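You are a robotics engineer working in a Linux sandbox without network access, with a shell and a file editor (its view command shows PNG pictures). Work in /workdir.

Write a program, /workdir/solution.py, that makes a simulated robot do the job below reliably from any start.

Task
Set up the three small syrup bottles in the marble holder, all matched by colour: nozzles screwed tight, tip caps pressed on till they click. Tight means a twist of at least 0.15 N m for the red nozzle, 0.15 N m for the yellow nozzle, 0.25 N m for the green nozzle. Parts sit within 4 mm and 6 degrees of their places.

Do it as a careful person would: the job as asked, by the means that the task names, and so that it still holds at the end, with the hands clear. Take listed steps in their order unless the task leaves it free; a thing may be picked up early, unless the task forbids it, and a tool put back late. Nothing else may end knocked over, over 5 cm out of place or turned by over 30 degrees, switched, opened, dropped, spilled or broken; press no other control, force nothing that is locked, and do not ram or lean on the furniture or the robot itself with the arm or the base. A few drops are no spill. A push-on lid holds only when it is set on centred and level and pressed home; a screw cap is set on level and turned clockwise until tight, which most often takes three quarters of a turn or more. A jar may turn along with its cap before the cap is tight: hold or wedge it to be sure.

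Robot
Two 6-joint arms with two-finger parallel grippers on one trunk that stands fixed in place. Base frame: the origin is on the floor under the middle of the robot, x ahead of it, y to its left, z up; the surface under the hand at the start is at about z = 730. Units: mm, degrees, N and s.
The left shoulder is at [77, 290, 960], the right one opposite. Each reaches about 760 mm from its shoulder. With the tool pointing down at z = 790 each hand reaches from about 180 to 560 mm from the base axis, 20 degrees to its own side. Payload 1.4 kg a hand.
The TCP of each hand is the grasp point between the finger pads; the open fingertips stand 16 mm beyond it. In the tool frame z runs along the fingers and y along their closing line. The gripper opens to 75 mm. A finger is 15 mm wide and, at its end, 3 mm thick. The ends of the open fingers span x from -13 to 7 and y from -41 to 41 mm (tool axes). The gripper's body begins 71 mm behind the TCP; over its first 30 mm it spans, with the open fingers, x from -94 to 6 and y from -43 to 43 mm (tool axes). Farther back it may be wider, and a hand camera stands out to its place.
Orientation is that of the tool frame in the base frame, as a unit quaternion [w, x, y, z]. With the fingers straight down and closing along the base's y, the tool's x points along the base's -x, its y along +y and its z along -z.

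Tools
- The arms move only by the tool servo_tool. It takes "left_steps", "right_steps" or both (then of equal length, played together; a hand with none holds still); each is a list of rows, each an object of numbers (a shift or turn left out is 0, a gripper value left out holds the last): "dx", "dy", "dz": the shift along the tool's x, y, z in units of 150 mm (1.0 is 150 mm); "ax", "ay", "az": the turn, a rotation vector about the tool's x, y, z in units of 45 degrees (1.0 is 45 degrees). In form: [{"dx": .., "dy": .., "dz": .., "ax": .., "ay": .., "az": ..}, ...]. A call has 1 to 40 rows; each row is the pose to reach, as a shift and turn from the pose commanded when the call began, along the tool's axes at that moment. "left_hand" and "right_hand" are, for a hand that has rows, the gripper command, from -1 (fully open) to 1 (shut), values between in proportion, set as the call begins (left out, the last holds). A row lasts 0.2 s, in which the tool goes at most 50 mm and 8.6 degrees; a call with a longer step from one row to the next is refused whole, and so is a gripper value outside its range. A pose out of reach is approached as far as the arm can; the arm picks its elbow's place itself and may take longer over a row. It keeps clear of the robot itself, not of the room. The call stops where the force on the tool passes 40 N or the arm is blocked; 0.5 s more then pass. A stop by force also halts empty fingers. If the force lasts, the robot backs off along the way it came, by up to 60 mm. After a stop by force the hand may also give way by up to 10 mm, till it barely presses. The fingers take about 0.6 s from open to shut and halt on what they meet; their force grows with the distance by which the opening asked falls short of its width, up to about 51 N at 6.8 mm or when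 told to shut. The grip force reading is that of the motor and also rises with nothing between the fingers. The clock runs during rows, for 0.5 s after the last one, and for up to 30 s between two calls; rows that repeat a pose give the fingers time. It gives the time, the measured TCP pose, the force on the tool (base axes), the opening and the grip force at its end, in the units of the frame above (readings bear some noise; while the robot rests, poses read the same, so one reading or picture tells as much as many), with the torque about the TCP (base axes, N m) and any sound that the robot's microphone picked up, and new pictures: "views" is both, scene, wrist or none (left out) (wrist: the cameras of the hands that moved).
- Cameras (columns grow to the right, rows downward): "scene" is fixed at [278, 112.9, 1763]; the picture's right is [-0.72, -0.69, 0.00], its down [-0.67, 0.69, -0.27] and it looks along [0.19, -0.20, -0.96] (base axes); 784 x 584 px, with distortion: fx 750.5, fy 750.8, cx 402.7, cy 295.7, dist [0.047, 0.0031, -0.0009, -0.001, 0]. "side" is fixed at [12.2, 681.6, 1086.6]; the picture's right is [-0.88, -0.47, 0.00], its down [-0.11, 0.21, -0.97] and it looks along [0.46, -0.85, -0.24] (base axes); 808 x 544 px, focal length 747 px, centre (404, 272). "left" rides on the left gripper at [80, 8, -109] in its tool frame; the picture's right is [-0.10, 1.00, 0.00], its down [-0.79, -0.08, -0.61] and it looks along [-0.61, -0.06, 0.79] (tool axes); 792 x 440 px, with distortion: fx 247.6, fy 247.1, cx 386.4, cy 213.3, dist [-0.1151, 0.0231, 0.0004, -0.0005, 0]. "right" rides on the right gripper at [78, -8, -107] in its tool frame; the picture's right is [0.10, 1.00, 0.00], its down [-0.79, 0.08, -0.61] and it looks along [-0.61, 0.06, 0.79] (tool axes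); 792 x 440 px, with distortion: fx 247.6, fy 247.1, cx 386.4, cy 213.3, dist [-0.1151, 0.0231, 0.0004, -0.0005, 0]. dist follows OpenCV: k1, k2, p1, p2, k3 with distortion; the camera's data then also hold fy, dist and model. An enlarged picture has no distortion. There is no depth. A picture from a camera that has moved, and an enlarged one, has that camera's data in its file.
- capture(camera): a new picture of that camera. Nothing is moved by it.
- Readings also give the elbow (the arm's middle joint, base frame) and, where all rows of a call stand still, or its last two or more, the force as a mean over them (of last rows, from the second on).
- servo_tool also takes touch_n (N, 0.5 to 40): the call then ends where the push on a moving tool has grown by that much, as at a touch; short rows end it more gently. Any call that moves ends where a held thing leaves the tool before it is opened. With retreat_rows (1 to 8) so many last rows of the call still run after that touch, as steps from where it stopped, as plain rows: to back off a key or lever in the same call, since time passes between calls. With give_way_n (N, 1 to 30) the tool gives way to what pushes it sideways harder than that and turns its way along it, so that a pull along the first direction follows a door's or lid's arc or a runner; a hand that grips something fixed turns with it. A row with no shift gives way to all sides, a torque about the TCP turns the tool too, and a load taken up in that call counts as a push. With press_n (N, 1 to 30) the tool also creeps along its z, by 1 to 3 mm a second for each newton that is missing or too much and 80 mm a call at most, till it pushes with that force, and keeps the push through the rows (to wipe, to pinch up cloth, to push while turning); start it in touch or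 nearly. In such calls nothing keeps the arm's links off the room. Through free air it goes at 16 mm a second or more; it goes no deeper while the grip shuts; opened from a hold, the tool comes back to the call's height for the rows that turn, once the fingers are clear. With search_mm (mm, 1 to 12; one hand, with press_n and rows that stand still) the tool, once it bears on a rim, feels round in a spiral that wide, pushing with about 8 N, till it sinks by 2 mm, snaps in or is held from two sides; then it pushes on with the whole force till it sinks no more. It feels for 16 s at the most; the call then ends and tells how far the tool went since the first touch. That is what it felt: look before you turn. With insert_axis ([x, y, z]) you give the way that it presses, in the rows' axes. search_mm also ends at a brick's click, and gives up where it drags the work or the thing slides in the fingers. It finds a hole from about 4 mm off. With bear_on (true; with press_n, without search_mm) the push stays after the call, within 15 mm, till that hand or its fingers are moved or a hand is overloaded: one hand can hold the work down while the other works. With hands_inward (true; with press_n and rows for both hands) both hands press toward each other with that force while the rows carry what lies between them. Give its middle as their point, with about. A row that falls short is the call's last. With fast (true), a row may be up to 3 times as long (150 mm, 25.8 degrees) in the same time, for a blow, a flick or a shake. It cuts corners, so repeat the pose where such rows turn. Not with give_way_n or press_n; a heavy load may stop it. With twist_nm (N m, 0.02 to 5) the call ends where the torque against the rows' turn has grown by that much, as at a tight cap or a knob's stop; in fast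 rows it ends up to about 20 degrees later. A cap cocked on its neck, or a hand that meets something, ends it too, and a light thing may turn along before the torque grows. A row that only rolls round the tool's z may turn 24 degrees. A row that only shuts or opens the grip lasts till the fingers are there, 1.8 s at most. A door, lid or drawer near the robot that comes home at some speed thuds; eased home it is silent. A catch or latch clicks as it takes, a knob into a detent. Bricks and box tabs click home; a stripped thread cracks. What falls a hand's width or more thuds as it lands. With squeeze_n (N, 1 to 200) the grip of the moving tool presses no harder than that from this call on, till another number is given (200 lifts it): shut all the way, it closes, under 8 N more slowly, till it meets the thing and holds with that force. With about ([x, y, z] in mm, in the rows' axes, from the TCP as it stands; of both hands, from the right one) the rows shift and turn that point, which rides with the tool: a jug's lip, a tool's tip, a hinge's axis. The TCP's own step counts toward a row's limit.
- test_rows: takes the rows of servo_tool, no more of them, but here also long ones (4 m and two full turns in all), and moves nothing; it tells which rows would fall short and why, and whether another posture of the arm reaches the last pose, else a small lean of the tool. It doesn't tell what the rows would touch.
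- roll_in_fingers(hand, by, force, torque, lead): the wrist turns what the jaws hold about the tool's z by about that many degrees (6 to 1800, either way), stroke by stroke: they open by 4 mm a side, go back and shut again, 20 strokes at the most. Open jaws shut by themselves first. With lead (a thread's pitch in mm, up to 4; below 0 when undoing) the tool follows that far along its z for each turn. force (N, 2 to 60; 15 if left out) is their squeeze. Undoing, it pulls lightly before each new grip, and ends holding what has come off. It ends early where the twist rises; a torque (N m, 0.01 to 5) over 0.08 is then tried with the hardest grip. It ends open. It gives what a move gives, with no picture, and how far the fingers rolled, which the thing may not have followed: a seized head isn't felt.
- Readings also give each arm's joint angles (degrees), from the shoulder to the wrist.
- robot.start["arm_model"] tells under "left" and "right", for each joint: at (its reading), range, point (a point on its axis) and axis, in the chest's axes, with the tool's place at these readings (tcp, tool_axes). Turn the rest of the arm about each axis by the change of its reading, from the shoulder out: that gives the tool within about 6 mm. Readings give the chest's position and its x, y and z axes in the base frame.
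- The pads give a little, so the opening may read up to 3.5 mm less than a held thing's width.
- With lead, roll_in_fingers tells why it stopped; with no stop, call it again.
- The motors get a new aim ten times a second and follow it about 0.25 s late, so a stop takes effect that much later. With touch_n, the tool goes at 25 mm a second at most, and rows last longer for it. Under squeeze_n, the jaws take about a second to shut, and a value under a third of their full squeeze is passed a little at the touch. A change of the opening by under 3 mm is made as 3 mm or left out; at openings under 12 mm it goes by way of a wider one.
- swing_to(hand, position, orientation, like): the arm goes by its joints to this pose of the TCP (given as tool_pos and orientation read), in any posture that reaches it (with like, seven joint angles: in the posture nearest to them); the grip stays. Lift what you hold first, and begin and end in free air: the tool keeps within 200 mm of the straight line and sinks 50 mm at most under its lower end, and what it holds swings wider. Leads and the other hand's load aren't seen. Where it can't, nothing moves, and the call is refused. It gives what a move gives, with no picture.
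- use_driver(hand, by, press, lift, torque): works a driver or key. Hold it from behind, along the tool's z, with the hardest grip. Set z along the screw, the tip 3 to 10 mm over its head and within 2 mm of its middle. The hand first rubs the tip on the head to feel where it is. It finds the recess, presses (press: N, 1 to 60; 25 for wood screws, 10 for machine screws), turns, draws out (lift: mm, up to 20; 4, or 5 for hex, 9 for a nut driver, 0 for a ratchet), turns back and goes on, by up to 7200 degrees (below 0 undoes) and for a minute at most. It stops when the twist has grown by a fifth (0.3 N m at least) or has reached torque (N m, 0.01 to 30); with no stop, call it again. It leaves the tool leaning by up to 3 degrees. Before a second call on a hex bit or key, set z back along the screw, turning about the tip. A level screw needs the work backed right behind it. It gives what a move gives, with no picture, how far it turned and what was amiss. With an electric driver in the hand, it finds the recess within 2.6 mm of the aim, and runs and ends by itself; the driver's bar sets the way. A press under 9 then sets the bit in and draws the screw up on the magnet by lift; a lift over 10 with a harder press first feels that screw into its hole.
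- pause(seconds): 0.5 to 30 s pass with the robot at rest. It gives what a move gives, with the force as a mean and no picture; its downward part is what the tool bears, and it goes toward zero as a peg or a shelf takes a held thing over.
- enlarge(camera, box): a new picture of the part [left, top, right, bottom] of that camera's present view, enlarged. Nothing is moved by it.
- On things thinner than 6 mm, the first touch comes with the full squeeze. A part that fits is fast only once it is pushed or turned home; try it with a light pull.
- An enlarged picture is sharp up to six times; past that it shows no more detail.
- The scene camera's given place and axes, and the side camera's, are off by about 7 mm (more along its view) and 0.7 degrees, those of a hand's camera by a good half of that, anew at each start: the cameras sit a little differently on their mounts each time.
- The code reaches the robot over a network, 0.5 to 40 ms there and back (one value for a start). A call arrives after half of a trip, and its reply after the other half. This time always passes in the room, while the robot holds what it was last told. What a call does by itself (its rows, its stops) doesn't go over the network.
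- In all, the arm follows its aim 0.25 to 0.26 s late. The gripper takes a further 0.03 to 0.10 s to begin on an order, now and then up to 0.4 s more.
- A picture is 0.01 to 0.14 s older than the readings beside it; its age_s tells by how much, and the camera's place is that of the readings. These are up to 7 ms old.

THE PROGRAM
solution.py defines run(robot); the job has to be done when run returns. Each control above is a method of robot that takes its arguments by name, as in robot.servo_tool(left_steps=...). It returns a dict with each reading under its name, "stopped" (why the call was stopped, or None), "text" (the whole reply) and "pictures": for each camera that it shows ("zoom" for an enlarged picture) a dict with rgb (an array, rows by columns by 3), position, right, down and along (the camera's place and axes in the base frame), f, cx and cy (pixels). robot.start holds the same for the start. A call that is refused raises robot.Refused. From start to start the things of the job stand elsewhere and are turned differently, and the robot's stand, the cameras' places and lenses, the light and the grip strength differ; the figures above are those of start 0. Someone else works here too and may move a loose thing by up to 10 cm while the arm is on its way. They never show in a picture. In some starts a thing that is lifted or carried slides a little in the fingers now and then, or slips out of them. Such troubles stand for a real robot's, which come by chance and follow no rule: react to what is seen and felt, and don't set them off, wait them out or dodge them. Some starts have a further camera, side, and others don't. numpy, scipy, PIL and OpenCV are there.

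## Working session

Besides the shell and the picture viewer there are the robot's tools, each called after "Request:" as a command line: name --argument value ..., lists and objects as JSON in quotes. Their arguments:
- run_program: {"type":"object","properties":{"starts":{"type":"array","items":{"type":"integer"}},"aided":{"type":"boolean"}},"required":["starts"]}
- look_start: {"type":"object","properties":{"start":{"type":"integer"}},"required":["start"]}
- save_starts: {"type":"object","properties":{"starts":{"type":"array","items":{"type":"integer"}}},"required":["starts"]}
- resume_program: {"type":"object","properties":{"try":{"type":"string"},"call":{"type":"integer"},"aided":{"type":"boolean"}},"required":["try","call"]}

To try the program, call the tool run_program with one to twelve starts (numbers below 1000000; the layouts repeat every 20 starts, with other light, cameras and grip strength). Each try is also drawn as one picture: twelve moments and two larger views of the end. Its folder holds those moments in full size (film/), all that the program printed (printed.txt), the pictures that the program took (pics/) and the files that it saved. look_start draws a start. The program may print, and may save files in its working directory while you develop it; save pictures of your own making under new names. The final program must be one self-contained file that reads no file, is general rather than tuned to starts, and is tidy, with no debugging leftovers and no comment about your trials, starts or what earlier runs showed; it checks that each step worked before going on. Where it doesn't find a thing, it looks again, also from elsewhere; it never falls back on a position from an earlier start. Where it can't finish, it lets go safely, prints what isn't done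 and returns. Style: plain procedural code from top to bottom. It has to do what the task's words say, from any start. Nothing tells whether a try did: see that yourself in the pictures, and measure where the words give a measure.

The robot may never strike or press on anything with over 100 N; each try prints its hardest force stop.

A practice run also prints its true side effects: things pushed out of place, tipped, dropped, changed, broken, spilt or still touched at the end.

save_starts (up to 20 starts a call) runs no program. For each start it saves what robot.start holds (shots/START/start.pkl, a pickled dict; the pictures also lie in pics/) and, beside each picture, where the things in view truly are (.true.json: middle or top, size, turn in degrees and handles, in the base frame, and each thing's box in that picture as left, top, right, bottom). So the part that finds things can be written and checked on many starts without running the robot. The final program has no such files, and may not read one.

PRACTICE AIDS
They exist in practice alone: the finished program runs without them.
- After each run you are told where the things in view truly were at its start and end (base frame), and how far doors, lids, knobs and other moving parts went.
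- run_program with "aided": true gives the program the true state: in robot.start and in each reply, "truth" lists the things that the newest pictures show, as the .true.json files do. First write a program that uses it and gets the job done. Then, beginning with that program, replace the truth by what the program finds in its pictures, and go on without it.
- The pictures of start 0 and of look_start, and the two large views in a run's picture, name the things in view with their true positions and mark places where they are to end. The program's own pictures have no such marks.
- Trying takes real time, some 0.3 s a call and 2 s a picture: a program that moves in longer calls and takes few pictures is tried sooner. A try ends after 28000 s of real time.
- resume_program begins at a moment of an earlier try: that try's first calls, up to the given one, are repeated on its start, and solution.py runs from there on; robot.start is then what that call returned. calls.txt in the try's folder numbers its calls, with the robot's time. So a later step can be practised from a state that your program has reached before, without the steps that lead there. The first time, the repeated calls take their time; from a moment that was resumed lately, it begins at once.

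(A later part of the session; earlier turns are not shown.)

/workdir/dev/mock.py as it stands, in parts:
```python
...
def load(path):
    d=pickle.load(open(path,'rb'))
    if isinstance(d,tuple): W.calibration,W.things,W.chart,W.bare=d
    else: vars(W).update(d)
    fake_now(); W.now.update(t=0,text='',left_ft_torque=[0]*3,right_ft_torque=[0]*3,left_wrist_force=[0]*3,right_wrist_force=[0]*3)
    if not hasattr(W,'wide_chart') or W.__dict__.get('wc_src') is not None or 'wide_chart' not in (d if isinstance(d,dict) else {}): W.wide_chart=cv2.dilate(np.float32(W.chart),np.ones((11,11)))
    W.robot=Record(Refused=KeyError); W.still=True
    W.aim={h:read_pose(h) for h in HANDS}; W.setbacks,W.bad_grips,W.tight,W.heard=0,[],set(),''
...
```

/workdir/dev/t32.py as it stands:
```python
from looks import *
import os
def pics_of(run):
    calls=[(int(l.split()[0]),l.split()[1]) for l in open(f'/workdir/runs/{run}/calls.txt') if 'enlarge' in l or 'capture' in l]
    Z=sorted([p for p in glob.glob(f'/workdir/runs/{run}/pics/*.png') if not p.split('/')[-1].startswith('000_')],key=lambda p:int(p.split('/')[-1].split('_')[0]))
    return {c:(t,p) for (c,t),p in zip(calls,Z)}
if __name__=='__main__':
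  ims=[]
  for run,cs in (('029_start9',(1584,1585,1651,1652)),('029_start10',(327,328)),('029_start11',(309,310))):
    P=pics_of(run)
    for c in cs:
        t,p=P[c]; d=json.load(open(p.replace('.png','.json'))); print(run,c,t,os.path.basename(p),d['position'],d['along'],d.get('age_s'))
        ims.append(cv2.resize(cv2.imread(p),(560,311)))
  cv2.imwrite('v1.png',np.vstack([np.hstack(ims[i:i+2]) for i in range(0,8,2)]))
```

```bash
cd /workdir; cat src/e_grip.py src/f_act.py
```

```text
# ---------------------------------------------------------------- choosing grips and places

PINCH = np.array([1.0, 0.0, 8.5])
FINGER_CORNERS = np.array([(7.5, 0, 13.85), (-5, 0, 13.85), (-16, 0, 1)])
HEADINGS = np.arange(0, 360, 7.5) * DEG
TILTS = np.arange(-30, 55, 5) * DEG
GRIP_HEIGHT = {"bottle": 80.0, "nozzle": 8.0, "cap": 3.5}
WIDTH = {"bottle": 47.0, "nozzle": 39.4, "cap": 14.0}
OPENING = {"bottle": 75, "nozzle": 62, "cap": 38}
BETWEEN_ARMS = np.array([375.0, 0.0, TABLE])


def pointing(heading, tilt):
    """The tool leaning from straight down, its fingers toward the heading and closing level."""
    return spin(UP * heading) @ spin(EY * (np.pi - tilt))


def heading_of(T):
    return np.arctan2(-T[0, 1], T[1, 1])


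def swung(T, point, angle):
    """T turned about the upright through a point."""
    return shift(*point) @ spin(UP * angle) @ shift(*-np.asarray(point)) @ T


def backed_off(T):
    return T @ shift(0, 0, -STAND_OFF)


@contextmanager
def supposing(thing, at):
    """Lets a plan be weighed as if a part were somewhere else."""
    really, thing.at = thing.at, at
    try:
        yield
    finally:
        thing.at = really


def pinch(kind, at, heading, tilt):
    """The tool pose that pinches a part, with the fingertips just above the part's lowest point."""
    T = shift(*apply(at, UP * GRIP_HEIGHT[kind])) @ pointing(heading, tilt) @ shift(*-PINCH)
    lowest = apply(at, SOLIDS[kind][0])[:, 2].min()
    return shift(0, 0, max(lowest + 1.8 - apply(T, FINGER_CORNERS)[:, 2].min(), 0)) @ T


def placing(T, at, point, up=UP):
    """The pose nearest to T that has a part, held at this place, at a point with its own direction up on top."""
    R = turn_onto((T @ at)[:3, :3] @ up, UP) @ T[:3, :3]
    return pose(R, point - R @ at[:3, 3])


def swing_cost(hand, start, goal):
    """A cost for carrying a part level from one pose to another; infinite if the arm can't."""
    if not is_level_move(start, goal):
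        return 0
    step = np.r_[(goal - start)[:3, 3], 0, 0, swing_angle(hand, start, goal)]
    on_the_way = [shift(0, 0, 30) @ nudged(start, step * share) for share in (0.25, 0.5, 0.75)]
    return abs(step[5]) / (40 * DEG) + max(reach_cost(hand, T) for T in on_the_way) / 2


def best_place(hand, start, thing, held, point, up):
    """The cost and the pose of the best heading for a hand, now at start, to have a held thing at a point."""
    T, best_cost, best = placing(start, held, point, up), np.inf, None
    for option in [swung(T, point, angle) for angle in HEADINGS]:
        cost = reach_cost(hand, shift(0, 0, 42) @ option) / 2 + reach_cost(hand, option)
        if cost < best_cost:
            cost += swing_cost(hand, start, option)
        if cost < best_cost:
            cost += approach_cost(hand, option, WIDTH[thing.kind] + 14, stack_of(thing), 30)
        if cost < best_cost:
            best_cost, best = cost, option
    return best_cost, best


def failures_at(T):
    return sum(length(step_between(T, bad) * np.repeat((1, 80), 3)) < 25 for bad in world.bad_grips)


def pinches(thing, tilt, upright):
    """Sets of pinches of a part, each with a cost; a lying part that is only to be moved may be taken askew."""
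    if not is_lying(thing.at):
        return [(0, [pinch(thing.kind, thing.at, heading, tilt) for heading in HEADINGS])]
    along = np.arctan2(thing.at[1, 2], thing.at[0, 2])
    if upright:
        return [(0, [pinch(thing.kind, thing.at, along + angle, tilt)]) for angle in (0, np.pi)]
    middle = thing.at @ shift(0, 0, -GRIP_HEIGHT[thing.kind])
    return [(abs(skew), [pinch(thing.kind, middle, along + (angle + skew) * DEG, tilt)])
            for angle, skew in product((0, 90, 180, 270), (0, -12, 12, -24, 24))]


def best_grip(thing, point, upright=True, hands=HANDS, tilts=TILTS):
    """The best grip for bringing a part to a point, upright or as it lies; None if there is none."""
    best, best_tilt = Record(cost=np.inf), 35 * DEG * (upright and is_lying(thing.at))

    def cost_of(hand, T):
        label_hidden = thing.kind == "bottle" and length((apply(backed_off(T), CAMERA_BALL) - T[:3, 3])[:2]) < 60
        return 15 * failures_at(T) + 40 * label_hidden + approach_cost(hand, T, OPENING[thing.kind], stack_of(thing))

    ways = [(extra + abs(tilt - best_tilt) / (6 * DEG) + length(thing.at[:2, 3] - foot(hand)[:2]) / 60, hand, options)
            for tilt in tilts for extra, options in pinches(thing, tilt, upright) for hand in hands]
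    for cost, hand, options in sorted(ways, key=lambda way: way[0]):
        if cost < best.cost:
            costs = [cost_of(hand, T) for T in options]
            cost, T = cost + min(costs), options[np.argmin(costs)]
        if cost < best.cost:
            held = inverse(T) @ thing.at
            more, end = best_place(hand, T, thing, held, point, UP if upright else thing.at[2, :3])
            if cost + more < best.cost:
                best = Record(cost=cost + more, hand=hand, pose=T, result=end @ held)
    return best if best.cost < np.inf else None


def free_spots(but):
    """Spots in front of the robot where a part could stand, each with a cost for what is near it."""
    spots = box(np.arange(260, 500, 20), np.arange(-240, 241, 20), [TABLE])
    rooms = np.min([distance_to(thing, spots + 5 * UP) for thing in resting_things(but)], 0)
    bare = world.bare[cells(spots[:, None] + np.vstack([circle(r, 0, ANGLES[::4])[0] for r in (15, 35)]))].all(1)
    return [(max(105 - room, 0) / 4, spot) for room, spot in zip(rooms[bare], spots[bare]) if room > 42]


def screwing_arc(hand, spot, but, mate_balls=None):
    """The longest run of headings, clockwise, over which a hand can turn the nozzle of a bottle here."""
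    seat, runs = shift(*spot + UP * NOZZLE_SEAT), [[]]
    for heading in np.arctan2(*(spot - foot(hand))[1::-1]) + np.arange(130, -131, -10) * DEG:
        T = pinch("nozzle", seat, heading, 0)
        free = reach_cost(hand, T) < 6 and reach_cost(hand, shift(0, 0, 25) @ T) < np.inf
        if free:
            points, radii = arm_balls(hand, joints_for(hand, T), 54)
            free = intrusion(points, radii) < 5 and clearances(points, radii, resting_things(but)).min() > 8
        if free and mate_balls:
            free = arm_distance((points[radii > 0], radii[radii > 0]), mate_balls) > 14
        runs = runs[:-1] + [runs[-1] + [heading]] if free else runs + [[]]
    return max(runs, key=len)


def steadying_pose(spot, heading, tilt):
    """The tool pose that holds a bottle from the side, low enough to leave its neck free."""
    T = shift(*spot) @ pointing(heading, tilt)
    return shift(0, 0, TABLE + 9 - apply(T, (-96, 0, -54))[2]) @ T


def best_hold(spot, but):
    """The best way for one hand to hold a bottle at a spot while the other turns its nozzle, or None."""
    holds = []
    for hand, heading, tilt in product(HANDS, HEADINGS, DEG * np.array([-68, -71, -74, -77, -80])):
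        T = steadying_pose(spot, heading, tilt)
        cost = approach_cost(hand, T, 75, but, 40)
        if cost < np.inf:
            holds.append(Record(cost=cost + 15 * failures_at(T), hand=hand, pose=T))
    best = Record(cost=np.inf)
    for hold in sorted(holds, key=lambda hold: hold.cost)[:6]:
        if hold.cost < best.cost:
            balls = arm_balls(hold.hand, joints_for(hold.hand, hold.pose), WIDTH["bottle"])
            hold.arc = screwing_arc(other_hand(hold.hand), spot, but, balls)
            hold.cost += np.inf if len(hold.arc) < 5 else 3 * max(10 - len(hold.arc), 0)
            best = min(best, hold, key=lambda option: option.cost)
    return best if best.cost < np.inf else None


def best_work_spot(thing, loose_parts):
    """Where a bottle, or a nozzle with it, should stand for both hands to work on it; None if there's no room."""
    but, here, options = stack_of(thing), np.r_[thing.at[:2, 3], TABLE], []
    for cost, spot in [(-6, here)] + free_spots(but):
        cost += sum(max(125 - length((part.at[:3, 3] - spot)[:2]), 0) for part in loose_parts) / 2
        options.append((cost + length(spot - BETWEEN_ARMS) / 10, spot))
    best_cost, best, tried = np.inf, None, []
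    for cost, spot in sorted(options, key=lambda option: option[0]):
        if cost + 16 < best_cost and len(tried) < 30 and all(length(spot - other) > 25 for other in tried):
            tried.append(spot)
            hold = best_hold(spot, but)
            point = np.r_[spot[:2], thing.at[2, 3]]
            if hold and cost + hold.cost < best_cost and (spot is here or best_grip(thing, point)):
                best_cost, best = cost + hold.cost, spot
    return best


# ---------------------------------------------------------------- looking again

def seek(looks, thing):
    """Seeks a resting part afresh in these pictures, at the height at which it was."""
    if thing.kind == "holder":
        found = detect_holder(looks)
    else:
        found = detect(looks, thing.kind, thing.colour, height_of(thing) * (len(stack_of(thing)) > 1))
    if found is None or found.fit < 0.5:
        return False
    if thing.kind == "holder":
        turned = (found.at[:3, 0] @ thing.at[:3, 0]) + label_evidence(looks, found) < 0
        found.at = found.at @ spin(UP * np.pi * turned)
    thing.at, thing.sd = found.at, found.sd
    return True


def look_around(hand):
    """Checks that the parts near a hand are where they were, and follows those that have been moved."""
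    look = take_look(hand)
    for thing in resting_things():
        if thing.bearer is None and length((thing.at - look.eye)[:3, 3]) < 380:
            twin = new_thing(thing.kind, thing.colour, thing.at, sd=thing.sd)
            adjust([look], [twin], (7, 3, 1.5))
            if twin.shown > 25 and twin.fit < 0.3:
                seek([look], thing)
            elif twin.fit > 0.6 and length((twin.at - thing.at)[:3, 3]) > 5:
                thing.at = twin.at


def refit(look, things):
    """Fits a part, with those that it bears, from several starts, and gives the best fit."""
    thing, results = things[0], []
    start, narrow, wide = thing.at, (4, 2, 1.2, 1.2), (10, 5, 2.5, 1.2, 1.2)
    offsets = [] if thing.hand else [5 * EX, -5 * EX, 5 * EY, -5 * EY]
    for offset, reaches in [(0 * UP, narrow), (0 * UP, wide)] + [(offset, narrow) for offset in offsets]:
        thing.at = shift(*offset) @ start
        adjust([look], things, reaches)
        results.append((max(part.fit for part in things) - length(offset) / 60, thing.at))
        if results[-1][0] > 0.75 and thing.kind != "holder":
            break
    fit, place = max(results, key=lambda result: result[0])
    thing.fit, thing.at = fit, place if fit > (0.27 if thing.kind == "holder" else 0.4) else start
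    return thing.at is place


def look_closely(hand, things):
    """Fits these parts to an enlarged picture, and gives the picture; they have to be about where expected."""
    shapes = [SYRUP[24:] - UP * drop for drop in (0, 32)]
    points = [apply(place_of(thing), np.vstack(shapes if thing.kind == "bottle" else SOLIDS[thing.kind]))
              for thing in things]
    look = zoom_on(hand, np.vstack([np.vstack(points) + step for step in 5 * np.vstack([np.eye(3), -np.eye(3)])]))
    for thing in things:
        if not (thing.bearer or look and refit(look, [part for part in things if root_of(part) is thing])):
            raise Trouble(f"the {name_of(thing)} isn't seen where it should be")
    return look


# ---------------------------------------------------------------- taking and putting

SQUEEZE = {"bottle": 35, "nozzle": 40, "cap": 35}
AWKWARD = 34.0


def height_of(thing):
    return place_of(thing)[2, 3] - TABLE


def make_way_for(hand):
    mate = other_hand(hand)
    if abs(joints(mate) - PARK).max() > 15 * DEG:
        park(mate)


def shut_on(hand, thing, squeeze=None):
    """Shuts the fingers on a part between them, and checks that they have it."""
    at = inverse(tool(hand)) @ thing.at
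    by_ends = abs(at[1, 2]) > 0.7
    gap = set_gap(hand, 0, squeeze or SQUEEZE[thing.kind])
    if not -4.5 < gap - (20 if by_ends else WIDTH[thing.kind]) < 2.5:
        raise Trouble(f"the {hand} hand shut to {gap} mm on the {name_of(thing)}")
    axis = at[:3, 2] * (EY if by_ends else 1 - EY)
    thing.origin, thing.at = thing.at, pose(turn_onto(at[:3, 2], axis) @ at[:3, :3], at[:3, 3] * (1 - EY))
    thing.hand, thing.sd, thing.gap = hand, HELD_SD, gap


def is_held(thing):
    return abs(gap_of(thing.hand) - thing.gap) < 3


def check_held(thing):
    if not is_held(thing):
        raise Trouble(f"the {name_of(thing)} has slipped out of the {thing.hand} hand")


def let_go(thing, gap=None):
    """Opens the fingers on a part that is borne by something else."""
    hand, T = thing.hand, place_of(thing)
    relax(hand)
    set_gap(hand, gap or OPENING[thing.kind])
    axis = T[:3, 2] * (1 - UP if is_lying(T) else UP)
    thing.at, thing.hand = pose(turn_onto(T[:3, 2], axis) @ T[:3, :3], T[:3, 3]), None
    thing.sd = LYING_SD if is_lying(T) else STANDING_SD if T[2, 3] < TABLE + 50 else MOUNTED_SD


def withdraw(hand):
    """Draws the open fingers back from a part, as far as the arm can without coming near another."""
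    def rooms(T):
        balls = arm_balls(hand, joints_for(hand, T), gap_of(hand))
        return np.r_[clearances(*balls, resting_things()), 10 - intrusion(*balls)]

    def is_free(T):
        return leeway(hand, joints_for(hand, T)) > 1 and (rooms(T) > least).all()

    least = np.minimum(rooms(tool(hand)) - 3, 5)
    way = list(takewhile(is_free, [tool(hand) @ shift(0, 0, -back) for back in np.arange(10, STAND_OFF + 1, 10)]))
    if way:
        move(hand, way[-1])


def take(thing, point, upright=True, hands=HANDS, tilts=TILTS):
    """Picks a part up with a grip that can bring it to a point; gives False if there is none."""
    for _ in range(5):
        grip = best_grip(thing, point, upright, hands, tilts)
        if grip is None:
            return False
        hand, planned, world.last_grip = grip.hand, thing.at.copy(), grip.pose
        make_way_for(hand)
        set_gap(hand, OPENING[thing.kind])
        travel(hand, backed_off(grip.pose))
        look_around(hand)
        if length((thing.at - planned)[:3, 3]) > 12 or thing.at[:3, 2] @ planned[:3, 2] < 0.9:
            continue
        look = look_closely(hand, [thing])
        T = pose(turn_onto(planned[:3, 2], thing.at[:3, 2]), thing.at[:3, 3]) @ shift(*-planned[:3, 3]) @ grip.pose
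        if thing.kind == "cap" and hole_evidence([look], thing) < 0:
            thing.at = thing.at @ spin(EY * np.pi)
            if upright:
                continue
        if approach_cost(hand, T, OPENING[thing.kind], stack_of(thing), 30) == np.inf:
            continue
        move(hand, T @ shift(0, 0, -14))
        if settle(hand, T, 1.2, 3) > 4.5:
            raise Trouble(f"the {hand} hand doesn't get round the {name_of(thing)}")
        shut_on(hand, thing)
        move(hand, shift(0, 0, 10) @ tool(hand))
        check_held(thing)
        return True
    raise Trouble(f"the {name_of(thing)} keeps changing its place")


def place_for(thing, point, up=UP):
    """The best pose in which the hand that holds a part has it at a point."""
    cost, T = best_place(thing.hand, tool(thing.hand), thing, thing.at, point, up)
    if cost == np.inf:
        raise Trouble(f"the {thing.hand} hand can't bring the {name_of(thing)} to its place")
    return T


def bring(thing, point, rise, up=UP):
    """Carries a held part till it is some way above a point, coming from the best side."""
    travel(thing.hand, shift(0, 0, rise) @ place_for(thing, point, up))
    check_held(thing)


def put_down(thing, spot):
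    """Sets a held part on a spot of the table, the same side up as it was taken."""
    hand, up, point = thing.hand, thing.origin[2, :3], np.r_[spot[:2], thing.origin[2, 3]]
    if length(place_of(thing)[:3, 3] - point) > 20:
        bring(thing, point, 10, up)
    T = placing(tool(hand), thing.at, point + 5 * UP, up)
    settle(hand, T, 1.5, 2)
    move(hand, shift(0, 0, -8) @ T, 4)
    let_go(thing)
    thing.at[2, 3] = point[2]
    withdraw(hand)


def move_over(thing, spot):
    if take(thing, np.r_[spot[:2], thing.at[2, 3]], upright=False):
        put_down(thing, spot)


def draw_nearer(cap):
    """Lays a fingertip on a cap that is too far for a pinch, and draws it toward the arm."""
    options = []
    for hand, tilt, side in product(HANDS, DEG * np.arange(45, 70, 5), (-1, 1)):
        heading = np.arctan2(*(cap.at[:3, 3] - foot(hand))[1::-1])
        stroke = turn(UP * heading) @ EX * -55
        T = (shift(*cap.at[:3, 3] + 7 * UP - stroke / 14) @ pointing(heading, tilt)
             @ spin(UP * side * np.pi / 2) @ shift(0, side * 3, -14))
        cost = sum(pose_cost(hand, shift(*step) @ T, 0, [cap]) for step in (30 * UP, 0 * UP, stroke / 2, stroke))
        options.append((cost + tilt / (5 * DEG), hand, T, stroke))
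    cost, hand, T, stroke = min(options, key=lambda option: option[0])
    if cost == np.inf:
        raise Trouble(f"the {name_of(cap)} is out of reach")
    planned = cap.at[:3, 3].copy()
    make_way_for(hand)
    set_gap(hand, 0)
    travel(hand, shift(0, 0, 30) @ T)
    look_around(hand)
    if length(cap.at[:3, 3] - planned) < 12:
        look_closely(hand, [cap])
        T = shift(*cap.at[:3, 3] - planned) @ T
        settle(hand, shift(0, 0, 6) @ T, 1.5, 3)
        note('above', hand, cap)
        pressed = shift(0, 0, -14) @ tool(hand)
        move(hand, pressed, 4)
        note('laid on', hand, cap)
        bear(hand, line(tool(hand), shift(*stroke) @ tool(hand), 5))
        note('drawn', hand, cap)
        relax(hand)
        move(hand, shift(0, 0, 30) @ tool(hand), 10)
        seek([take_look(hand)], cap)


def handier_spot(thing, point, hands, tilts, worst):
    """A spot by way of which a part can come upright to a point, with grips that cost less than worst, or None."""
    options = [(cost + min(abs(length((spot - foot(hand))[:2]) - 370) for hand in hands) / 8
                + length(spot - thing.at[:3, 3]) / 12, spot) for cost, spot in free_spots([thing])]
    best_cost, best, tried = np.inf, None, []
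    for cost, spot in sorted(options, key=lambda option: option[0]):
        if len(tried) < 8 and cost + 40 < best_cost and all(length(spot - other) > 45 for other in tried):
            tried.append(spot)
            first = best_grip(thing, np.r_[spot[:2], thing.at[2, 3]], upright=False)
            with supposing(thing, first.result if first else thing.at):
                second = first and first.cost < worst and best_grip(thing, point, True, hands, tilts)
            if second and second.cost < worst and cost + first.cost + second.cost < best_cost:
                best_cost, best = cost + first.cost + second.cost, spot
    return best


def fetch(thing, point, hands=HANDS, tilts=TILTS):
    """Picks a part up so that it can stand at a point; if that is awkward, it is first moved to a handier spot."""
    for _ in range(6):
        grip = best_grip(thing, point, True, hands, tilts)
        cost = grip.cost if grip else np.inf
        spot = handier_spot(thing, point, hands, tilts, cost - 12) if cost > AWKWARD else None
        if spot is not None:
            move_over(thing, spot)
        elif grip is None and thing.kind == "cap":
            draw_nearer(thing)
        elif take(thing, point, True, hands, tilts):
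            return thing.hand
    raise Trouble(f"the {name_of(thing)} can't be taken the right way round")


def line_up(thing, mouth, point, tolerance=0.7):
    """Eases a held part down till its mouth, a point on its axis, is at a point.

    The joints stick when they stand, so the part is steered while it sinks.
    """
    hand, at = thing.hand, thing.at @ shift(0, 0, mouth)
    move(hand, placing(tool(hand), at, point + 12 * UP))
    come_to_rest(hand)
    world.aim[hand] = read_pose(hand)
    for step in range(14):
        T, wanted = tool(hand), placing(tool(hand), at, point)
        x, y, z = point - (T @ at)[:3, 3]
        if z > -0.5 or lag_of(hand) > 10:
            break
        down = 3 if np.hypot(x, y) < tolerance else min(3, -z / 3) if z < -3.5 or step > 10 else 0
        if length(step_between(T, wanted)[3:]) > 1.2 * DEG and z < -5:
            bear(hand, [shift(0, 0, -z - down) @ wanted])
        else:
            bear(hand, [shift(0.7 * x, 0.7 * y, -down) @ T])
```

```bash
cd /workdir; cat src/g_job.py src/h_run.py src/z_dev.py
```

```text
# ---------------------------------------------------------------- the nozzle

TIGHTENING_TORQUE = 0.46


def stand_for_work(thing, loose_parts):
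    """Sees to it that a bottle, or a nozzle with it, stands where both hands can work on it."""
    spot = best_work_spot(thing, loose_parts)
    if spot is None:
        raise Trouble(f"there is no room to work on the {thing.colour} bottle")
    if length((spot - thing.at[:3, 3])[:2]) > 5:
        move_over(thing, spot)
    if length((spot - thing.at[:3, 3])[:2]) > 15:
        raise Trouble(f"the {name_of(thing)} is out of reach")


def screw_path(nozzle, angle, push, step=8 * DEG):
    """Tool poses that turn a held nozzle clockwise and push it down by some mm."""
    point = place_of(nozzle)[:3, 3]
    T = placing(tool(nozzle.hand), nozzle.at, point)
    return [shift(0, 0, -push - PITCH * a / (2 * np.pi)) @ swung(T, point, -a) for a in between(0, angle, step)]


def aims_off(hand, distance):
    """Where to aim, try after try: twice at the very spot, then this far to each side of it."""
    across = tool(hand)[:3, 1] * (1 - UP)
    return [distance * way for way in (0 * UP, 0 * UP, np.cross(UP, across), np.cross(across, UP), across, -across)]


def turn_left_to(hand, heading):
    """How far a hand can still turn clockwise before it has this heading."""
    T = tool(hand)
    return -swing_angle(hand, T, swung(T, T[:3, 3], heading - heading_of(T)))


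def set_nozzle_on(nozzle, bottle, cap):
    """Takes a nozzle to its bottle, and turns it on the rim till it drops onto the thread."""
    stand_for_work(bottle, [nozzle, cap])
    spot = bottle.at[:3, 3].copy()
    arcs = {hand: screwing_arc(hand, spot, [nozzle, bottle]) for hand in HANDS}
    hands = [hand for hand in HANDS if len(arcs[hand]) >= min(10, max(map(len, arcs.values())))]
    hand = fetch(nozzle, spot + UP * NOZZLE_SEAT, hands, [0])
    above = bottle.at[:3, 3] + UP * (NECK_TOP + 14)
    if length((above - spot)[:2]) > 15 or not arcs[hand]:
        raise Trouble(f"the {name_of(bottle)} has been moved")
    T = placing(tool(hand), nozzle.at, above)
    travel(hand, swung(T, above, arcs[hand][0] - heading_of(T)))
    for offset in aims_off(hand, 1.8):
        check_held(nozzle)
        look_around(hand)
        if length(bottle.at[:2, 3] - above[:2]) > 25:
            raise Trouble(f"the {name_of(bottle)} has been moved")
        look_closely(hand, [nozzle, bottle])
        line_up(nozzle, 0, bottle.at[:3, 3] + UP * (NECK_TOP + 2) + offset)
        note('lined', hand, nozzle)
        start = tool(hand)
        bear(hand, [shift(0, 0, -8) @ start])
        bear(hand, screw_path(nozzle, 30 * DEG, 5))
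        note('turned', hand, nozzle)
        check_held(nozzle)
        if height_of(nozzle) < NECK_TOP - 4.5:
            bottle.bearer, bottle.at, bottle.sd = nozzle, shift(0, 0, -NOZZLE_SEAT - 3), FIXED_SD
            nozzle.origin = place_of(nozzle)
            relax(hand)
            follow(hand, screw_path(nozzle, max(turn_left_to(hand, arcs[hand][-1]), 10 * DEG), 15))
            note('ran', hand, nozzle)
            let_go(nozzle, 56)
            return withdraw(hand)
        relax(hand)
        move(hand, shift(0, 0, 10) @ tool(hand))
        move(hand, shift(0, 0, 12) @ start)
    raise Trouble(f"the {name_of(nozzle)} doesn't go onto its bottle")


def steady(nozzle, cap):
    """One hand takes hold of a nozzle's bottle from the side; gives the plan of that hold."""
    for _ in range(3):
        spot = np.r_[nozzle.at[:2, 3], TABLE]
        hold = best_hold(spot, stack_of(nozzle))
        if hold is None:
            stand_for_work(nozzle, [cap])
            continue
        world.last_grip = hold.pose
        make_way_for(hold.hand)
        set_gap(hold.hand, OPENING["bottle"])
        travel(hold.hand, hold.pose @ shift(0, 0, -40))
        look_around(hold.hand)
        if length(nozzle.at[:2, 3] - spot[:2]) < 15:
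            look_closely(hold.hand, [nozzle])
            settle(hold.hand, shift(*nozzle.at[:2, 3] - spot[:2], 0) @ hold.pose, 1.2)
            if abs(set_gap(hold.hand, 0) - WIDTH["bottle"]) > 5:
                break
            follow(hold.hand, [shift(0, 0, -2.5) @ tool(hold.hand)])
            return hold
    raise Trouble(f"the {nozzle.colour} bottle can't be held")


def grip_again(hand, nozzle, heading):
    """Takes a new hold of a nozzle on its bottle, the open fingers being round it or just above."""
    start, goal = (pinch("nozzle", nozzle.at, h, 0) for h in (heading_of(tool(hand)), heading))
    follow(hand, [swung(start, nozzle.at[:3, 3], a) for a in between(0, swing_angle(hand, start, goal), 8 * DEG)])
    look_closely(hand, [nozzle])
    settle(hand, pinch("nozzle", nozzle.at, heading, 0), 2, 2)
    shut_on(hand, nozzle, 200)


def twist_on(hand):
    """The clockwise twist between the hands, as both of them feel it."""
    return (world.now[hand + "_ft_torque"][2] - world.now[other_hand(hand) + "_ft_torque"][2]) / 2


def tightening_stroke(nozzle, heading):
    """Turns briskly till the nozzle resists, then step by step; tells whether it has become tight."""
    hand, at_rest = nozzle.hand, twist_on(nozzle.hand)
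    stopped = follow(hand, screw_path(nozzle, turn_left_to(hand, heading), 2, 5 * DEG), twist_nm=0.15)
    note('stroke', hand, nozzle)
    left = turn_left_to(hand, heading)
    for T in screw_path(nozzle, left + 3 * DEG, 1, 2.5 * DEG) if stopped and left > 0 else ():
        send(hand, [links(hand, joints_for(hand, T))[0]] * 2)
        note('step %.2f' % (twist_on(hand) - at_rest), hand, nozzle)
        if twist_on(hand) - at_rest > TIGHTENING_TORQUE:
            return True
    return False


def tighten(nozzle, bottle, cap):
    """One hand holds the bottle while the other turns its nozzle till it is tight."""
    hold = steady(nozzle, cap)
    hand, tight = other_hand(hold.hand), False
    set_gap(hand, 54)
    travel(hand, shift(0, 0, 25) @ pinch("nozzle", nozzle.at, hold.arc[0], 0))
    look_closely(hand, [nozzle])
    for _ in range(22):
        grip_again(hand, nozzle, hold.arc[0])
        tight = tightening_stroke(nozzle, hold.arc[-1])
        let_go(nozzle, 54)
        if tight or gap_of(hold.hand) < WIDTH["bottle"] - 5:
            break
    if not tight or height_of(nozzle) > NOZZLE_SEAT + 7:
        raise Trouble(f"the {name_of(nozzle)} doesn't get tight")
    world.tight.add(nozzle.colour)
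    nozzle.at[2, 3], bottle.at = TABLE + NOZZLE_SEAT, shift(0, 0, -NOZZLE_SEAT)
    withdraw(hand)
    park(hand)
    relax(hold.hand)
    set_gap(hold.hand, OPENING["bottle"])
    withdraw(hold.hand)


# ---------------------------------------------------------------- the cap

CAP_TILTS = TILTS[TILTS > -12 * DEG]


def gauge_cap(cap):
    """Measures how a cap sits in the fingers, from which it may have been squeezed some way."""
    look = zoom_on(cap.hand, apply(place_of(cap), box(*[(-16, 16)] * 3)))
    twins = [new_thing("cap", cap.colour, shift(0.8 * off, 0, 0.6 * off) @ cap.at, cap.hand, HELD_SD)
             for off in (0, -3, 3, -6, 6)]
    for twin in twins:
        adjust([look], [twin], (3, 3, 3, 2, 1.5, 1.2))
    best = max(twins, key=lambda twin: twin.fit)
    if best.fit > 0.3:
        cap.at, cap.fit = best.at, best.fit


def sight_nozzle(cap, nozzle):
    """Holds a cap behind and beside its nozzle, where the shut fingers hide neither, and measures both."""
    hand = cap.hand
    for _ in range(3):
        seat = nozzle.at[:3, 3] + UP * CAP_SEAT
        T = place_for(cap, seat)
        across, back = T[:3, 1], np.cross(T[:3, 1], UP)
        options = [shift(*way * back + side * across + rise * UP) @ T
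                   for way, rise in ((35, 22), (15, 22), (15, 45)) for side in (-40, 40)]
        T = options[np.argmin([pose_cost(hand, option, WIDTH["cap"]) + k // 2 * 10
                               for k, option in enumerate(options)])]
        near = length(step_between(tool(hand), T) * np.repeat((1, 100), 3)) < 70
        if near and pose_cost(hand, T, WIDTH["cap"]) < np.inf:
            move(hand, T)
        else:
            travel(hand, T)
        check_held(cap)
        look_around(hand)
        if length(nozzle.at[:2, 3] - seat[:2]) < 12:
            gauge_cap(cap)
            return look_closely(hand, [nozzle])
    raise Trouble(f"the {nozzle.colour} bottle keeps changing its place")


def has_clicked():
    return "snap" in world.heard or "click" in world.heard


def push_home(cap, tip):
    """Pushes a cap ever harder onto a tip, keeping the soft wrist upright; tells whether the tip has gone in."""
    hand, world.heard = cap.hand, ""
    T = placing(tool(hand), cap.at @ shift(0, 0, -10), tip)
    for _ in range(26):
        error, clicked = step_between(tool(hand), T), has_clicked()
        if lag_of(hand) > 12 and error[2] < 5.5 or length(error[:2]) > 6:
            return False
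        stopped = send(hand, [nudged(world.aim[hand], 0.7 * np.r_[error[:2], -6, error[3:]])])
        note('press lag %.0f' % lag_of(hand), hand, cap)
        if clicked or stopped or "out of reach" in world.now["text"] or world.now[hand + "_wrist_force"][2] > 24:
            break
    return error[2] > 5.5


def pinch_higher(cap, tip):
    """Lets a cap settle on its tip and takes it again by its upper end, so that the fingers clear the nozzle."""
    hand, origin = cap.hand, cap.origin
    let_go(cap, 22)
    cap.at[:3, 3] = tip
    settle(hand, shift(*tip + 5 * UP - apply(tool(hand), PINCH)) @ tool(hand), 1, 2)
    shut_on(hand, cap)
    cap.origin = origin


def press_cap_on(nozzle, bottle, cap):
    """Sets a tip cap on its nozzle, and presses till it is heard to click."""
    hand = fetch(cap, nozzle.at[:3, 3] + UP * CAP_SEAT, tilts=CAP_TILTS)
    note('fetched', hand, cap)
    for attempt in range(6):
        sight_nozzle(cap, nozzle)
        note('sighted fit %.2f along %.1f' % (cap.fit, (cap.at[:3, 3] - PINCH) @ cap.at[:3, 2]), hand, cap)
        tip = nozzle.at[:3, 3] + UP * NOZZLE_TIP + aims_off(hand, 2.2)[attempt]
        line_up(cap, -10, tip + 2.5 * UP)
        note('cap lined', hand, cap)
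        if push_home(cap, tip) and not has_clicked():
            pinch_higher(cap, tip)
            note('pinched higher', hand, cap)
            push_home(cap, tip)
        if has_clicked():
            let_go(cap, 30)
            cap.bearer, cap.at, cap.sd = nozzle, shift(0, 0, CAP_SEAT), FIXED_SD
            return withdraw(hand)
        relax(hand)
        move(hand, shift(0, 0, tip[2] + 24 - place_of(cap)[2, 3]) @ tool(hand))
        check_held(cap)
    raise Trouble(f"the {name_of(cap)} doesn't click on")


# ---------------------------------------------------------------- the holder

def well_of(colour):
    return apply(world.things["holder", None].at, EX * WELLS[colour])


def confirm_seat(nozzle):
    """Tells whether a nozzle stands where the well of its colour puts it; from then on the holder bears it."""
    holder, seat = world.things["holder", None], shift(WELLS[nozzle.colour], 0, WELL_FLOOR + NOZZLE_SEAT)
    offset = (nozzle.at - holder.at @ seat)[:3, 3]
    if length(offset[:2]) < 12 and offset[2] < 10:
        nozzle.bearer, nozzle.at, nozzle.sd = holder, seat, FIXED_SD
    return nozzle.bearer is holder


def seat_bottle(nozzle, bottle, cap):
    """Carries a finished bottle by its nozzle into the well that bears its colour."""
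    holder, seat = world.things["holder", None], UP * (WELL_FLOOR + NOZZLE_SEAT)
    if confirm_seat(nozzle):
        return
    hand = fetch(nozzle, well_of(nozzle.colour) + seat)
    for _ in range(4):
        well = well_of(nozzle.colour)
        bring(nozzle, well + seat, HOLDER_HEIGHT - WELL_FLOOR + 14)
        look_around(hand)
        if length(well_of(nozzle.colour) - well) < 15:
            break
    for _ in range(4):
        look_closely(hand, [nozzle, bottle, holder])
        line_up(nozzle, -NOZZLE_SEAT, well_of(nozzle.colour) + UP * (HOLDER_HEIGHT + 2), 1.2)
        note('over well', hand, bottle)
        bear(hand, line(tool(hand), shift(0, 0, -16) @ tool(hand), 5))
        note('in well', hand, bottle)
        check_held(nozzle)
        if height_of(bottle) < HOLDER_RIM - 4:
            bear(hand, line(tool(hand), shift(0, 0, WELL_FLOOR - 7 - height_of(bottle)) @ tool(hand), 6))
            note('on floor', hand, bottle)
            let_go(nozzle, 56)
            nozzle.at[2, 3] = TABLE + seat[2]
            withdraw(hand)
            look_closely(hand, [nozzle])
            if confirm_seat(nozzle):
                return
            break
        relax(hand)
        move(hand, shift(0, 0, HOLDER_HEIGHT + 14 - height_of(bottle)) @ tool(hand))
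    raise Trouble(f"the {name_of(bottle)} doesn't go into its well")


# ---------------------------------------------------------------- the whole job

MOST_SETBACKS = 6


def begin(robot):
    world.robot, world.now, world.heard, world.still, world.things = robot, dict(robot.start), "", True, {}
    world.setbacks, world.bad_grips, world.last_grip, world.tight = 0, [], np.eye(4), set()
    world.aim = {hand: read_pose(hand) for hand in HANDS}
    world.calibration = {hand: np.zeros(len(CALIBRATION_SD)) for hand in HANDS}
    world.mount = {hand: inverse(read_pose(hand)) @ given_pose(robot.start["pictures"][hand]) for hand in HANDS}
    world.wood = {}
    world.lens = {hand: make_look(hand, robot.start["pictures"][hand]) for hand in HANDS}
    world.wood = {}


def survey():
    """Both hands look over the table; gives the pictures, and one of each hand's open fingers.

    After a setback they look from other angles, and from high enough to clear a finished bottle.
    """
    sights, finger_looks, random = [], [], np.random.default_rng(world.setbacks)
    for hand in HANDS:
        follow(hand, joint_line(hand, PARK))
    for hand in HANDS:
        set_gap(hand, 0)
        for k, q in enumerate(SURVEY):
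            if world.setbacks:
                q = q + DEG * (random.uniform(-1, 1, 6) * (6, 0, 0, 3, 6, 12) + (0, -1, -7, 8, 0, 0))
            follow(hand, joint_line(hand, q))
            sights.append(take_look(hand))
            if k == 2:
                set_gap(hand, 75)
                finger_looks.append(zoom_on(hand, apply(tool(hand), box((7, -25), (-50, 50), (16, -25)))))
                set_gap(hand, 0)
        follow(hand, joint_line(hand, PARK))
    return sights, finger_looks


def orient(sights, parts):
    """Turns these newly found parts, if need be, so that their labels or holes lie as the pictures show."""
    for part in parts:
        if part.kind == "holder" and label_evidence(sights, part) < 0:
            part.at = part.at @ spin(UP * np.pi)
        if part.kind == "cap" and is_lying(part.at) and hole_evidence(sights, part) < 0:
            part.at = part.at @ spin(EY * np.pi)


def find_everything():
    sights = []
    for _ in range(3):
        more, finger_looks = survey()
        sights = sights[-len(more):] + more
        make_sense_of(sights, finger_looks)
        if len(world.things) == len(PARTS):
            break
        world.setbacks += 1
    orient(sights, world.things.values())
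    chart_table(sights)


def look_again():
    """Looks over the table once more, and finds what has been moved or is missing."""
    sights = survey()[0]
    known = [thing for thing in resting_things() if thing.bearer is None]
    adjust(sights, known, (4, 2, 1.5), sights)
    for thing in known:
        if thing.fit < 0.6 and not seek(sights, thing) and thing.fit < 0.3 and len(stack_of(thing)) == 1:
            del world.things[thing.kind, thing.colour]
    for kind, colour in PARTS:
        if (kind, colour) not in world.things:
            thing = detect_holder(sights) if kind == "holder" else detect(sights, kind, colour)
            thing = thing or kind == "nozzle" and detect(sights, kind, colour, NECK_TOP - 3)
            if thing:
                world.things[kind, colour] = thing
                orient(sights, [thing])


def set_free(thing):
    """Puts a held part back where it was taken; of one that has slipped out, guesses the place."""
    hand = thing.hand
    if is_held(thing) and length((place_of(thing) - thing.origin)[:3, 3]) > 5:
        for spot in [thing.origin[:3, 3]] + [spot for _, spot in sorted(free_spots([]), key=lambda s: s[0])[:40:8]]:
            with suppress(Trouble):
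                if thing.hand and is_held(thing):
                    put_down(thing, spot)
    if thing.hand:
        let_go(thing)
        thing.at = pose(thing.origin[:3, :3], np.r_[thing.at[:2, 3], thing.origin[2, 3]])
        withdraw(hand)


def back_out():
    """Lets go of everything where that is safe, and takes both hands out of the way."""
    holding = {thing.hand: thing for thing in world.things.values() if thing.hand}
    for hand in sorted(HANDS, key=lambda hand: hand in holding):
        relax(hand)
        with suppress(Trouble):
            if hand in holding:
                set_free(holding[hand])
            elif tool(hand)[2, 3] < TABLE + 180:
                set_gap(hand, min(gap_of(hand) + 25, 75))
                withdraw(hand)
    for hand in sorted(HANDS, key=lambda hand: -tool(hand)[2, 3]):
        try:
            park(hand)
        except Trouble:
            follow(hand, line(tool(hand), shift(0, 0, max(TABLE + 220 - tool(hand)[2, 3], 0)) @ tool(hand)))
            follow(hand, joint_line(hand, PARK))


def parts_of(colour):
    missing = [key for key in PARTS if key not in world.things and key[1] in (None, colour)]
    if missing:
        raise Trouble("not found: " + ", ".join(" ".join(filter(None, key[::-1])) for key in missing))
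    return [world.things[kind, colour] for kind in ("nozzle", "bottle", "cap")]


def steps_left(colour):
    """What remains to be done for one colour: each step with the words for it."""
    nozzle, bottle, cap = (world.things.get((kind, colour)) for kind in ("nozzle", "bottle", "cap"))
    steps = [(bottle and bottle.bearer, set_nozzle_on, "nozzle is not on its bottle"),
             (colour in world.tight, tighten, "nozzle is not tight"),
             (cap and cap.bearer, press_cap_on, "tip cap is not clicked on"),
             (nozzle and nozzle.bearer, seat_bottle, "bottle is not in its well")]
    return [(step, f"the {colour} {words}") for done, step, words in steps if not done]


def run(robot):
    begin(robot)
    find_everything()
    setbacks = dict.fromkeys(COLOURS, 0)
    depth = {colour: well_of(colour)[0] if ("holder", None) in world.things else 0 for colour in COLOURS}
    for _ in range(60):
        open_colours = [colour for colour in COLOURS if steps_left(colour) and setbacks[colour] < MOST_SETBACKS]
        if not open_colours:
            break
        colour = min(open_colours, key=lambda colour: (setbacks[colour] // 2, -depth[colour]))
        try:
            steps_left(colour)[0][0](*parts_of(colour))
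        except (Trouble, robot.Refused) as trouble:
            print(f"Setback: {trouble}")
            setbacks[colour] += 1
            world.setbacks += 1
            world.bad_grips.append(world.last_grip)
            back_out()
            look_again()
    for hand in HANDS:
        with suppress(Trouble):
            park(hand)
    undone = [words for colour in COLOURS for _, words in steps_left(colour)]
    print("Not done: " + "; ".join(undone) if undone else "Done: all three bottles are set up in the holder.")


def note(*a):
    pass
```

```bash
cd /workdir; sed -n 175,365p src/b_vis.py; cat dev/full.py dev/build.sh; cat solution.py | head -80
```

```text
def place_camera(look):
    look.tool = nudged(true_tool(look.hand, look.q), look.slack)
    look.eye = look.tool @ true_mount(look.hand)
    look.view = inverse(look.eye)
    return look.eye


def to_pixels(look, xy):
    k1, k2, p1, p2, k3 = look.distortion
    x, y = xy[..., 0], xy[..., 1]
    r2 = x * x + y * y
    gain = 1 + r2 * (k1 + r2 * (k2 + r2 * k3))
    return look.centre + look.f * np.stack([x * gain + 2 * p1 * x * y + p2 * (r2 + 2 * x * x),
                                            y * gain + p1 * (r2 + 2 * y * y) + 2 * p2 * x * y], -1)


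def in_frame(look, pixels):
    return ((pixels > 0) & (pixels < np.array(look.rgb.shape[1::-1]) - 1)).all(-1)


def locate(look, points):
    """The pixels of points in the base frame, and which of them lie in the picture."""
    seen = apply(look.view, points)
    pixels = to_pixels(look, flat(seen))
    return pixels, in_frame(look, pixels) & (seen[..., 2] > 20)


def rays_through(look, pixels):
    xy = (pixels - look.centre) / look.f
    for _ in range(10):
        xy = xy + (pixels - to_pixels(look, xy)) / look.f
    return np.c_[xy, np.ones(len(xy))]


def ground_points(eye, rays, height):
    """Where a camera's rays come down to a height above the table."""
    rays = rays @ eye[:3, :3].T
    return eye[:2, 3] + rays[:, :2] * (TABLE + height - eye[2, 3]) / np.minimum(rays[:, 2:], -1e-3)


def sample(image, pixels):
    grid = np.clip(pixels, -1e4, 1e4).astype(np.float32)
    if grid.size == 0:
        return np.zeros(grid.shape[:-1] + image.shape[2:], np.float32)
    if grid.ndim == 2:
        return sample(image, grid[None])[0]
    return cv2.remap(image, grid, None, cv2.INTER_LINEAR, borderMode=cv2.BORDER_REPLICATE)


def chroma(rgb):
    """How much redder and how much bluer than the table's wood, whatever the brightness."""
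    logs = np.log(rgb + 0.07)
    return np.stack([logs[..., 0] - logs[..., 1], logs[..., 2] - logs[..., 1]], -1)


def is_coloured(rgb, colour):
    red, blue = np.moveaxis(chroma(rgb), -1, 0)
    if colour == "red":
        return (red > 0.25) & (blue > -0.3)
    if colour == "green":
        return (red < -0.36) & (blue < -0.35 * red)
    return (blue < -0.24) & (abs(red) < 0.12 - 0.3 * blue)


def is_wood(rgb):
    red, blue = np.moveaxis(chroma(rgb), -1, 0)
    return (abs(red) < 0.13) & (abs(blue + 0.6 * red) < 0.13) & (rgb[..., 1] > 0.4)


def likeness(rgb, thing):
    """A measure that falls where a line across a thing's edge leaves the thing."""
    if thing.kind == "fingers":
        return -0.5 * np.log(rgb[..., :2].mean(-1) + 0.07)
    if thing.kind == "holder":
        return np.log(rgb[..., 2] + 0.07)
    strength = np.tanh(chroma(rgb) @ HUES[thing.colour] / 1.2)
    return strength - (thing.kind == "bottle") * 0.3 * np.log(rgb.mean(-1) + 0.07) * (strength > 0.15)


def is_lying(at):
    return abs(at[2, 2]) < 0.95


def new_thing(kind, colour, at, hand=None, sd=None):
    """A part; its pose is in the base frame, or relative to the hand or to the part that bears it."""
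    if sd is None:
        sd = LYING_SD if kind == "holder" or is_lying(at) else STANDING_SD if at[2, 3] < TABLE + 50 else MOUNTED_SD
    return Record(kind=kind, colour=colour, at=at, hand=hand, bearer=None, sd=sd, fit=0.0, shown=0)


def name_of(thing):
    return thing.kind if thing.colour is None else f"{thing.colour} {thing.kind}"


def root_of(thing):
    return thing if thing.bearer is None else root_of(thing.bearer)


def stack_of(thing):
    """A part and all the parts that are fixed to it."""
    return [thing] + [other for other in world.things.values() if other.bearer is thing]


def place_of(thing, looks=()):
    """A thing's pose in the base frame."""
    if thing.bearer is not None:
        return place_of(thing.bearer, looks) @ thing.at
    if thing.hand is None:
        return thing.at
    own = [look.tool for look in looks if look.hand == thing.hand]
    return (own[0] if own else tool(thing.hand)) @ thing.at


def distance_to(thing, points):
    """How far points in the base frame lie outside a thing."""
    local = apply(inverse(place_of(thing)), points)
    if thing.kind == "holder":
        excess = [abs(local - UP * HOLDER_HEIGHT / 2) - (*HOLDER_HALF, HOLDER_HEIGHT / 2)]
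    else:
        radius = np.hypot(local[..., 0], local[..., 1])
        excess = [np.stack([radius - r, abs(local[..., 2] - (low + high) / 2) - (high - low) / 2], -1)
                  for r, low, high in CYLINDERS[thing.kind]]
    return np.min([np.linalg.norm(np.maximum(e, 0), axis=-1) + np.minimum(e.max(-1), 0) for e in excess], 0)


def blockers(look, thing, looks=()):
    """The corners, in a camera's frame, of the pieces that may hide a thing from it."""
    if thing.kind == "fingers" or thing.kind == "cap" and thing.hand:
        return []
    T = place_of(thing, looks)
    bodies = [(look.tool, finger_solids(round(look.gap)))]
    mate = other_hand(look.hand)
    if length((tool(mate) - T)[:3, 3]) < 150:
        bodies.append((tool(mate), finger_solids(round(gap_of(mate)))))
    for other in world.things.values():
        at = place_of(other, looks)
        nearer = length((at - look.eye)[:3, 3]) < length((T - look.eye)[:3, 3])
        if other.bearer is not None and name_of(other.bearer) == name_of(thing):
            at, nearer = T @ other.at, other.kind == "cap"
        if name_of(other) != name_of(thing) and (nearer or thing.kind == "holder"):
            bodies.append((at, SOLIDS[other.kind]))
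    pieces = [apply(look.view @ at, solid) for at, solids in bodies for solid in solids]
    return [piece for piece in pieces if piece[:, 2].min() > 5]


def find_edges(look, thing, seen_as, reach, pieces):
    """Looks for a thing's edges up to reach (mm) to either side of where they are expected."""
    points, tangents, outward = contour(thing, seen_as)
    R, f = seen_as[:3, :3], look.f[0]
    seen = apply(seen_as, points)
    xy = flat(seen)
    along = flat(seen + 0.01 * tangents @ R.T) - xy
    normal = np.c_[along[:, 1], -along[:, 0]] / (np.hypot(*along.T)[:, None] + 1e-15)
    normal *= np.sign(((flat(seen + 0.01 * outward @ R.T) - xy) * normal).sum(1))[:, None]
    scale = f / max(length(seen_as[:3, 3]), 60)
    span = max(reach * scale, 2.5)
    step = max(0.6, span / 14)
    width = max(2, round(max(2.0, 0.45 * scale) / step))
    half = int(span / step) + width + 1
    offsets = np.arange(-half, half + 1) * step / f
    pixels = to_pixels(look, xy[:, None] + offsets[:, None] * normal[:, None])
    shown = (seen[:, 2] > 25) & (np.hypot(*xy.T) < 1.9) & in_frame(look, pixels).all(1)
    shown &= ~is_hidden(pieces, xy, 0.02)
    points, xy, normal, rgb = points[shown], xy[shown], normal[shown], sample(look.rgb, pixels[shown])
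    rows, spots = np.arange(len(xy)), np.arange(width + 1, 2 * half - width)
    sums = np.c_[np.zeros(len(xy)), np.cumsum(likeness(rgb, thing), 1)]
    inner = (sums[:, spots] - sums[:, spots - width]) / width
    drop = inner - (sums[:, spots + width + 1] - sums[:, spots + 1]) / width
    best = (drop * (1 - 0.4 * ((spots - half) * step / span) ** 2)).argmax(1)
    found = (drop[rows, best] > 0.07) & (best > 0) & (best < len(spots) - 1)
    if thing.kind != "holder":
        found &= inner[rows, best] > 0.12
    across = rgb[rows[:, None], spots[best][:, None] + np.arange(-width - 1, width + 2)]
    contrast = across[:, :1] - across[:, -1:]
    share = ((across - across[:, -1:]) * contrast).sum(2) / ((contrast ** 2).sum(2) + 1e-9)
    edge = offsets[spots[best]] + ((np.clip(share, 0, 1).sum(1) - width - 1.5) * step + EDGE_INSET) / f
    return Record(points=points[found], normal=normal[found], shown=len(xy), scale=scale,
                  level=((xy * normal).sum(1) + edge)[found])


def adjust(looks, things, reaches, loose=(), hands=()):
    """Fits the things' poses, the places of the loose looks and the hands' calibrations to edges.

    Each thing's fit becomes the share of its edges in view that lie where they should.
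    """
    starts = [thing.at for thing in things]
    priors = [CALIBRATION_SD] * len(hands) + [HAND_SD] * len(loose) + [thing.sd for thing in things]
    sd, cuts = np.concatenate(priors), np.cumsum([len(prior) for prior in priors])[:-1]
    x = np.concatenate([world.calibration[hand] for hand in hands] + [look.slack for look in loose]
import sys; sys.path.insert(0,'/workdir/dev')
from x import *
import core; wire(core)
from core import *
trace(core,['back_out','look_again','find_everything','pinch_higher'])
class Enough(Exception): pass
def run(robot):
    guard(3600)
    count=[0]
    def keep(name):
        f=getattr(core,name)
        def g(*a):
            count[0]+=1; checkpoint(world,'c%d'%count[0])
            if world.setbacks>=4 or world.now['t']>1500: raise Enough()
            return f(*a)
        setattr(core,name,g)
    for n in ('set_nozzle_on','tighten','press_cap_on','seat_bottle','back_out'): keep(n)
    try: core.run(robot)
    except Enough: print('ABORTED')
    order('capture',camera='scene')
    print('END t%.0f'%world.now['t'],truth(world,*PARTS))
#!/bin/sh
cat /workdir/src/[a-z]_*.py > /workdir/dev/core.py
import sys; sys.path.insert(0,'/workdir/dev')
from x import *
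import core; wire(core)
from core import *
trace(core,['find_everything','draw_nearer','handier_spot'])
def run(robot):
    guard(900)
    begin(robot)
    far=any(t['name']=='green tip cap' and t['centre'][0]>720 for t in robot.start['truth'])
    if far:
        find_everything(); checkpoint(world,'c1')
        cap=world.things['cap','green']
        try: fetch(cap,np.array([380,0,873.]),tilts=CAP_TILTS)
        except Trouble as e: print('Setback',e)
        order('capture',camera='scene'); print('END',truth(world,('cap','green')))
        return
    follow('left',joint_line('left',DEG*np.array([-50,5,102,70,90,-30])))
    follow('right',joint_line('right',DEG*np.array([50,35,76,65,120,-60])))
    rnd=np.random.default_rng(0); out=[]; s=read_pose('right')
    while len(out)<260:
        q=rnd.uniform(DEG*np.array([10,-10,55,-40,30,-110]),DEG*np.array([85,90,150,85,160,60]))
        T,ch=links('right',q)
        if leeway('right',q)<3 or T[2,3]<740 or T[2,3]>960 or T[0,3]<240 or length(step_between(s,T)[3:])>140*DEG: continue
        if min(ch[1:,0])>225 or min(ch[1:,0])<140 or ch[2,2]>1060: continue
        r=order('test_rows',right_steps=rows_for(s,[T])); out.append((q,r['text']))
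    pickle.dump(out,open('probe.pkl','wb'))
```

```bash
cd /workdir; ls runs/032_start23 runs/032_start23/pics | head -60; cat dev/t43.py; cat runs/032_start23/calls.txt | sed -n 33,50p | cut -c1-200; python3 - <<'E'
import json
t=json.load(open('shots/3/pics/000_scene.true.json'))
print(t if isinstance(t,list) else t.keys())
E
```

```text
runs/032_start23:
c1.pkl
calls.txt
film
film.png
log.txt
pics
printed.txt
solution.py

runs/032_start23/pics:
000_left.json
000_left.png
000_right.json
000_right.png
000_scene.json
000_scene.png
000_side.json
000_side.png
006_left.json
006_left.png
009_left.json
009_left.png
012_left.json
012_left.png
014_zoom.json
014_zoom.png
017_left.json
017_left.png
020_left.json
020_left.png
025_right.json
025_right.png
028_right.json
028_right.png
031_right.json
031_right.png
033_zoom.json
033_zoom.png
036_right.json
036_right.png
039_right.json
039_right.png
049_right.json
049_right.png
050_zoom.json
050_zoom.png
060_right.json
060_right.png
061_scene.json
061_scene.png
from t32 import *
ims=[]
for run,cs in (('031_start2',(653,654,701,702)),('031_start6',(72,73,140,141))):
    P=pics_of(run)
    for c in cs:
        im=cv2.resize(cv2.imread(P[c][1]),(660,366)); cv2.putText(im,str(c),(10,30),0,1,(0,0,255),2); ims.append(im)
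cv2.imwrite('v1.png',np.vstack([np.hstack(ims[i:i+2]) for i in range(0,8,2)]))
33 90.1 s servo_tool
34 90.3 s test_rows
35 98.8 s servo_tool
36 101.5 s servo_tool
37 102.5 s pause
38 102.6 s capture
39 102.7 s enlarge
40 104.5 s servo_tool
41 106.6 s servo_tool
42 109.5 s servo_tool
43 110.2 s servo_tool
44 112.1 s servo_tool
45 113.1 s pause
46 114.1 s pause
47 114.2 s capture
48 116.1 s capture
dict_keys(['time_s', 'things'])
```

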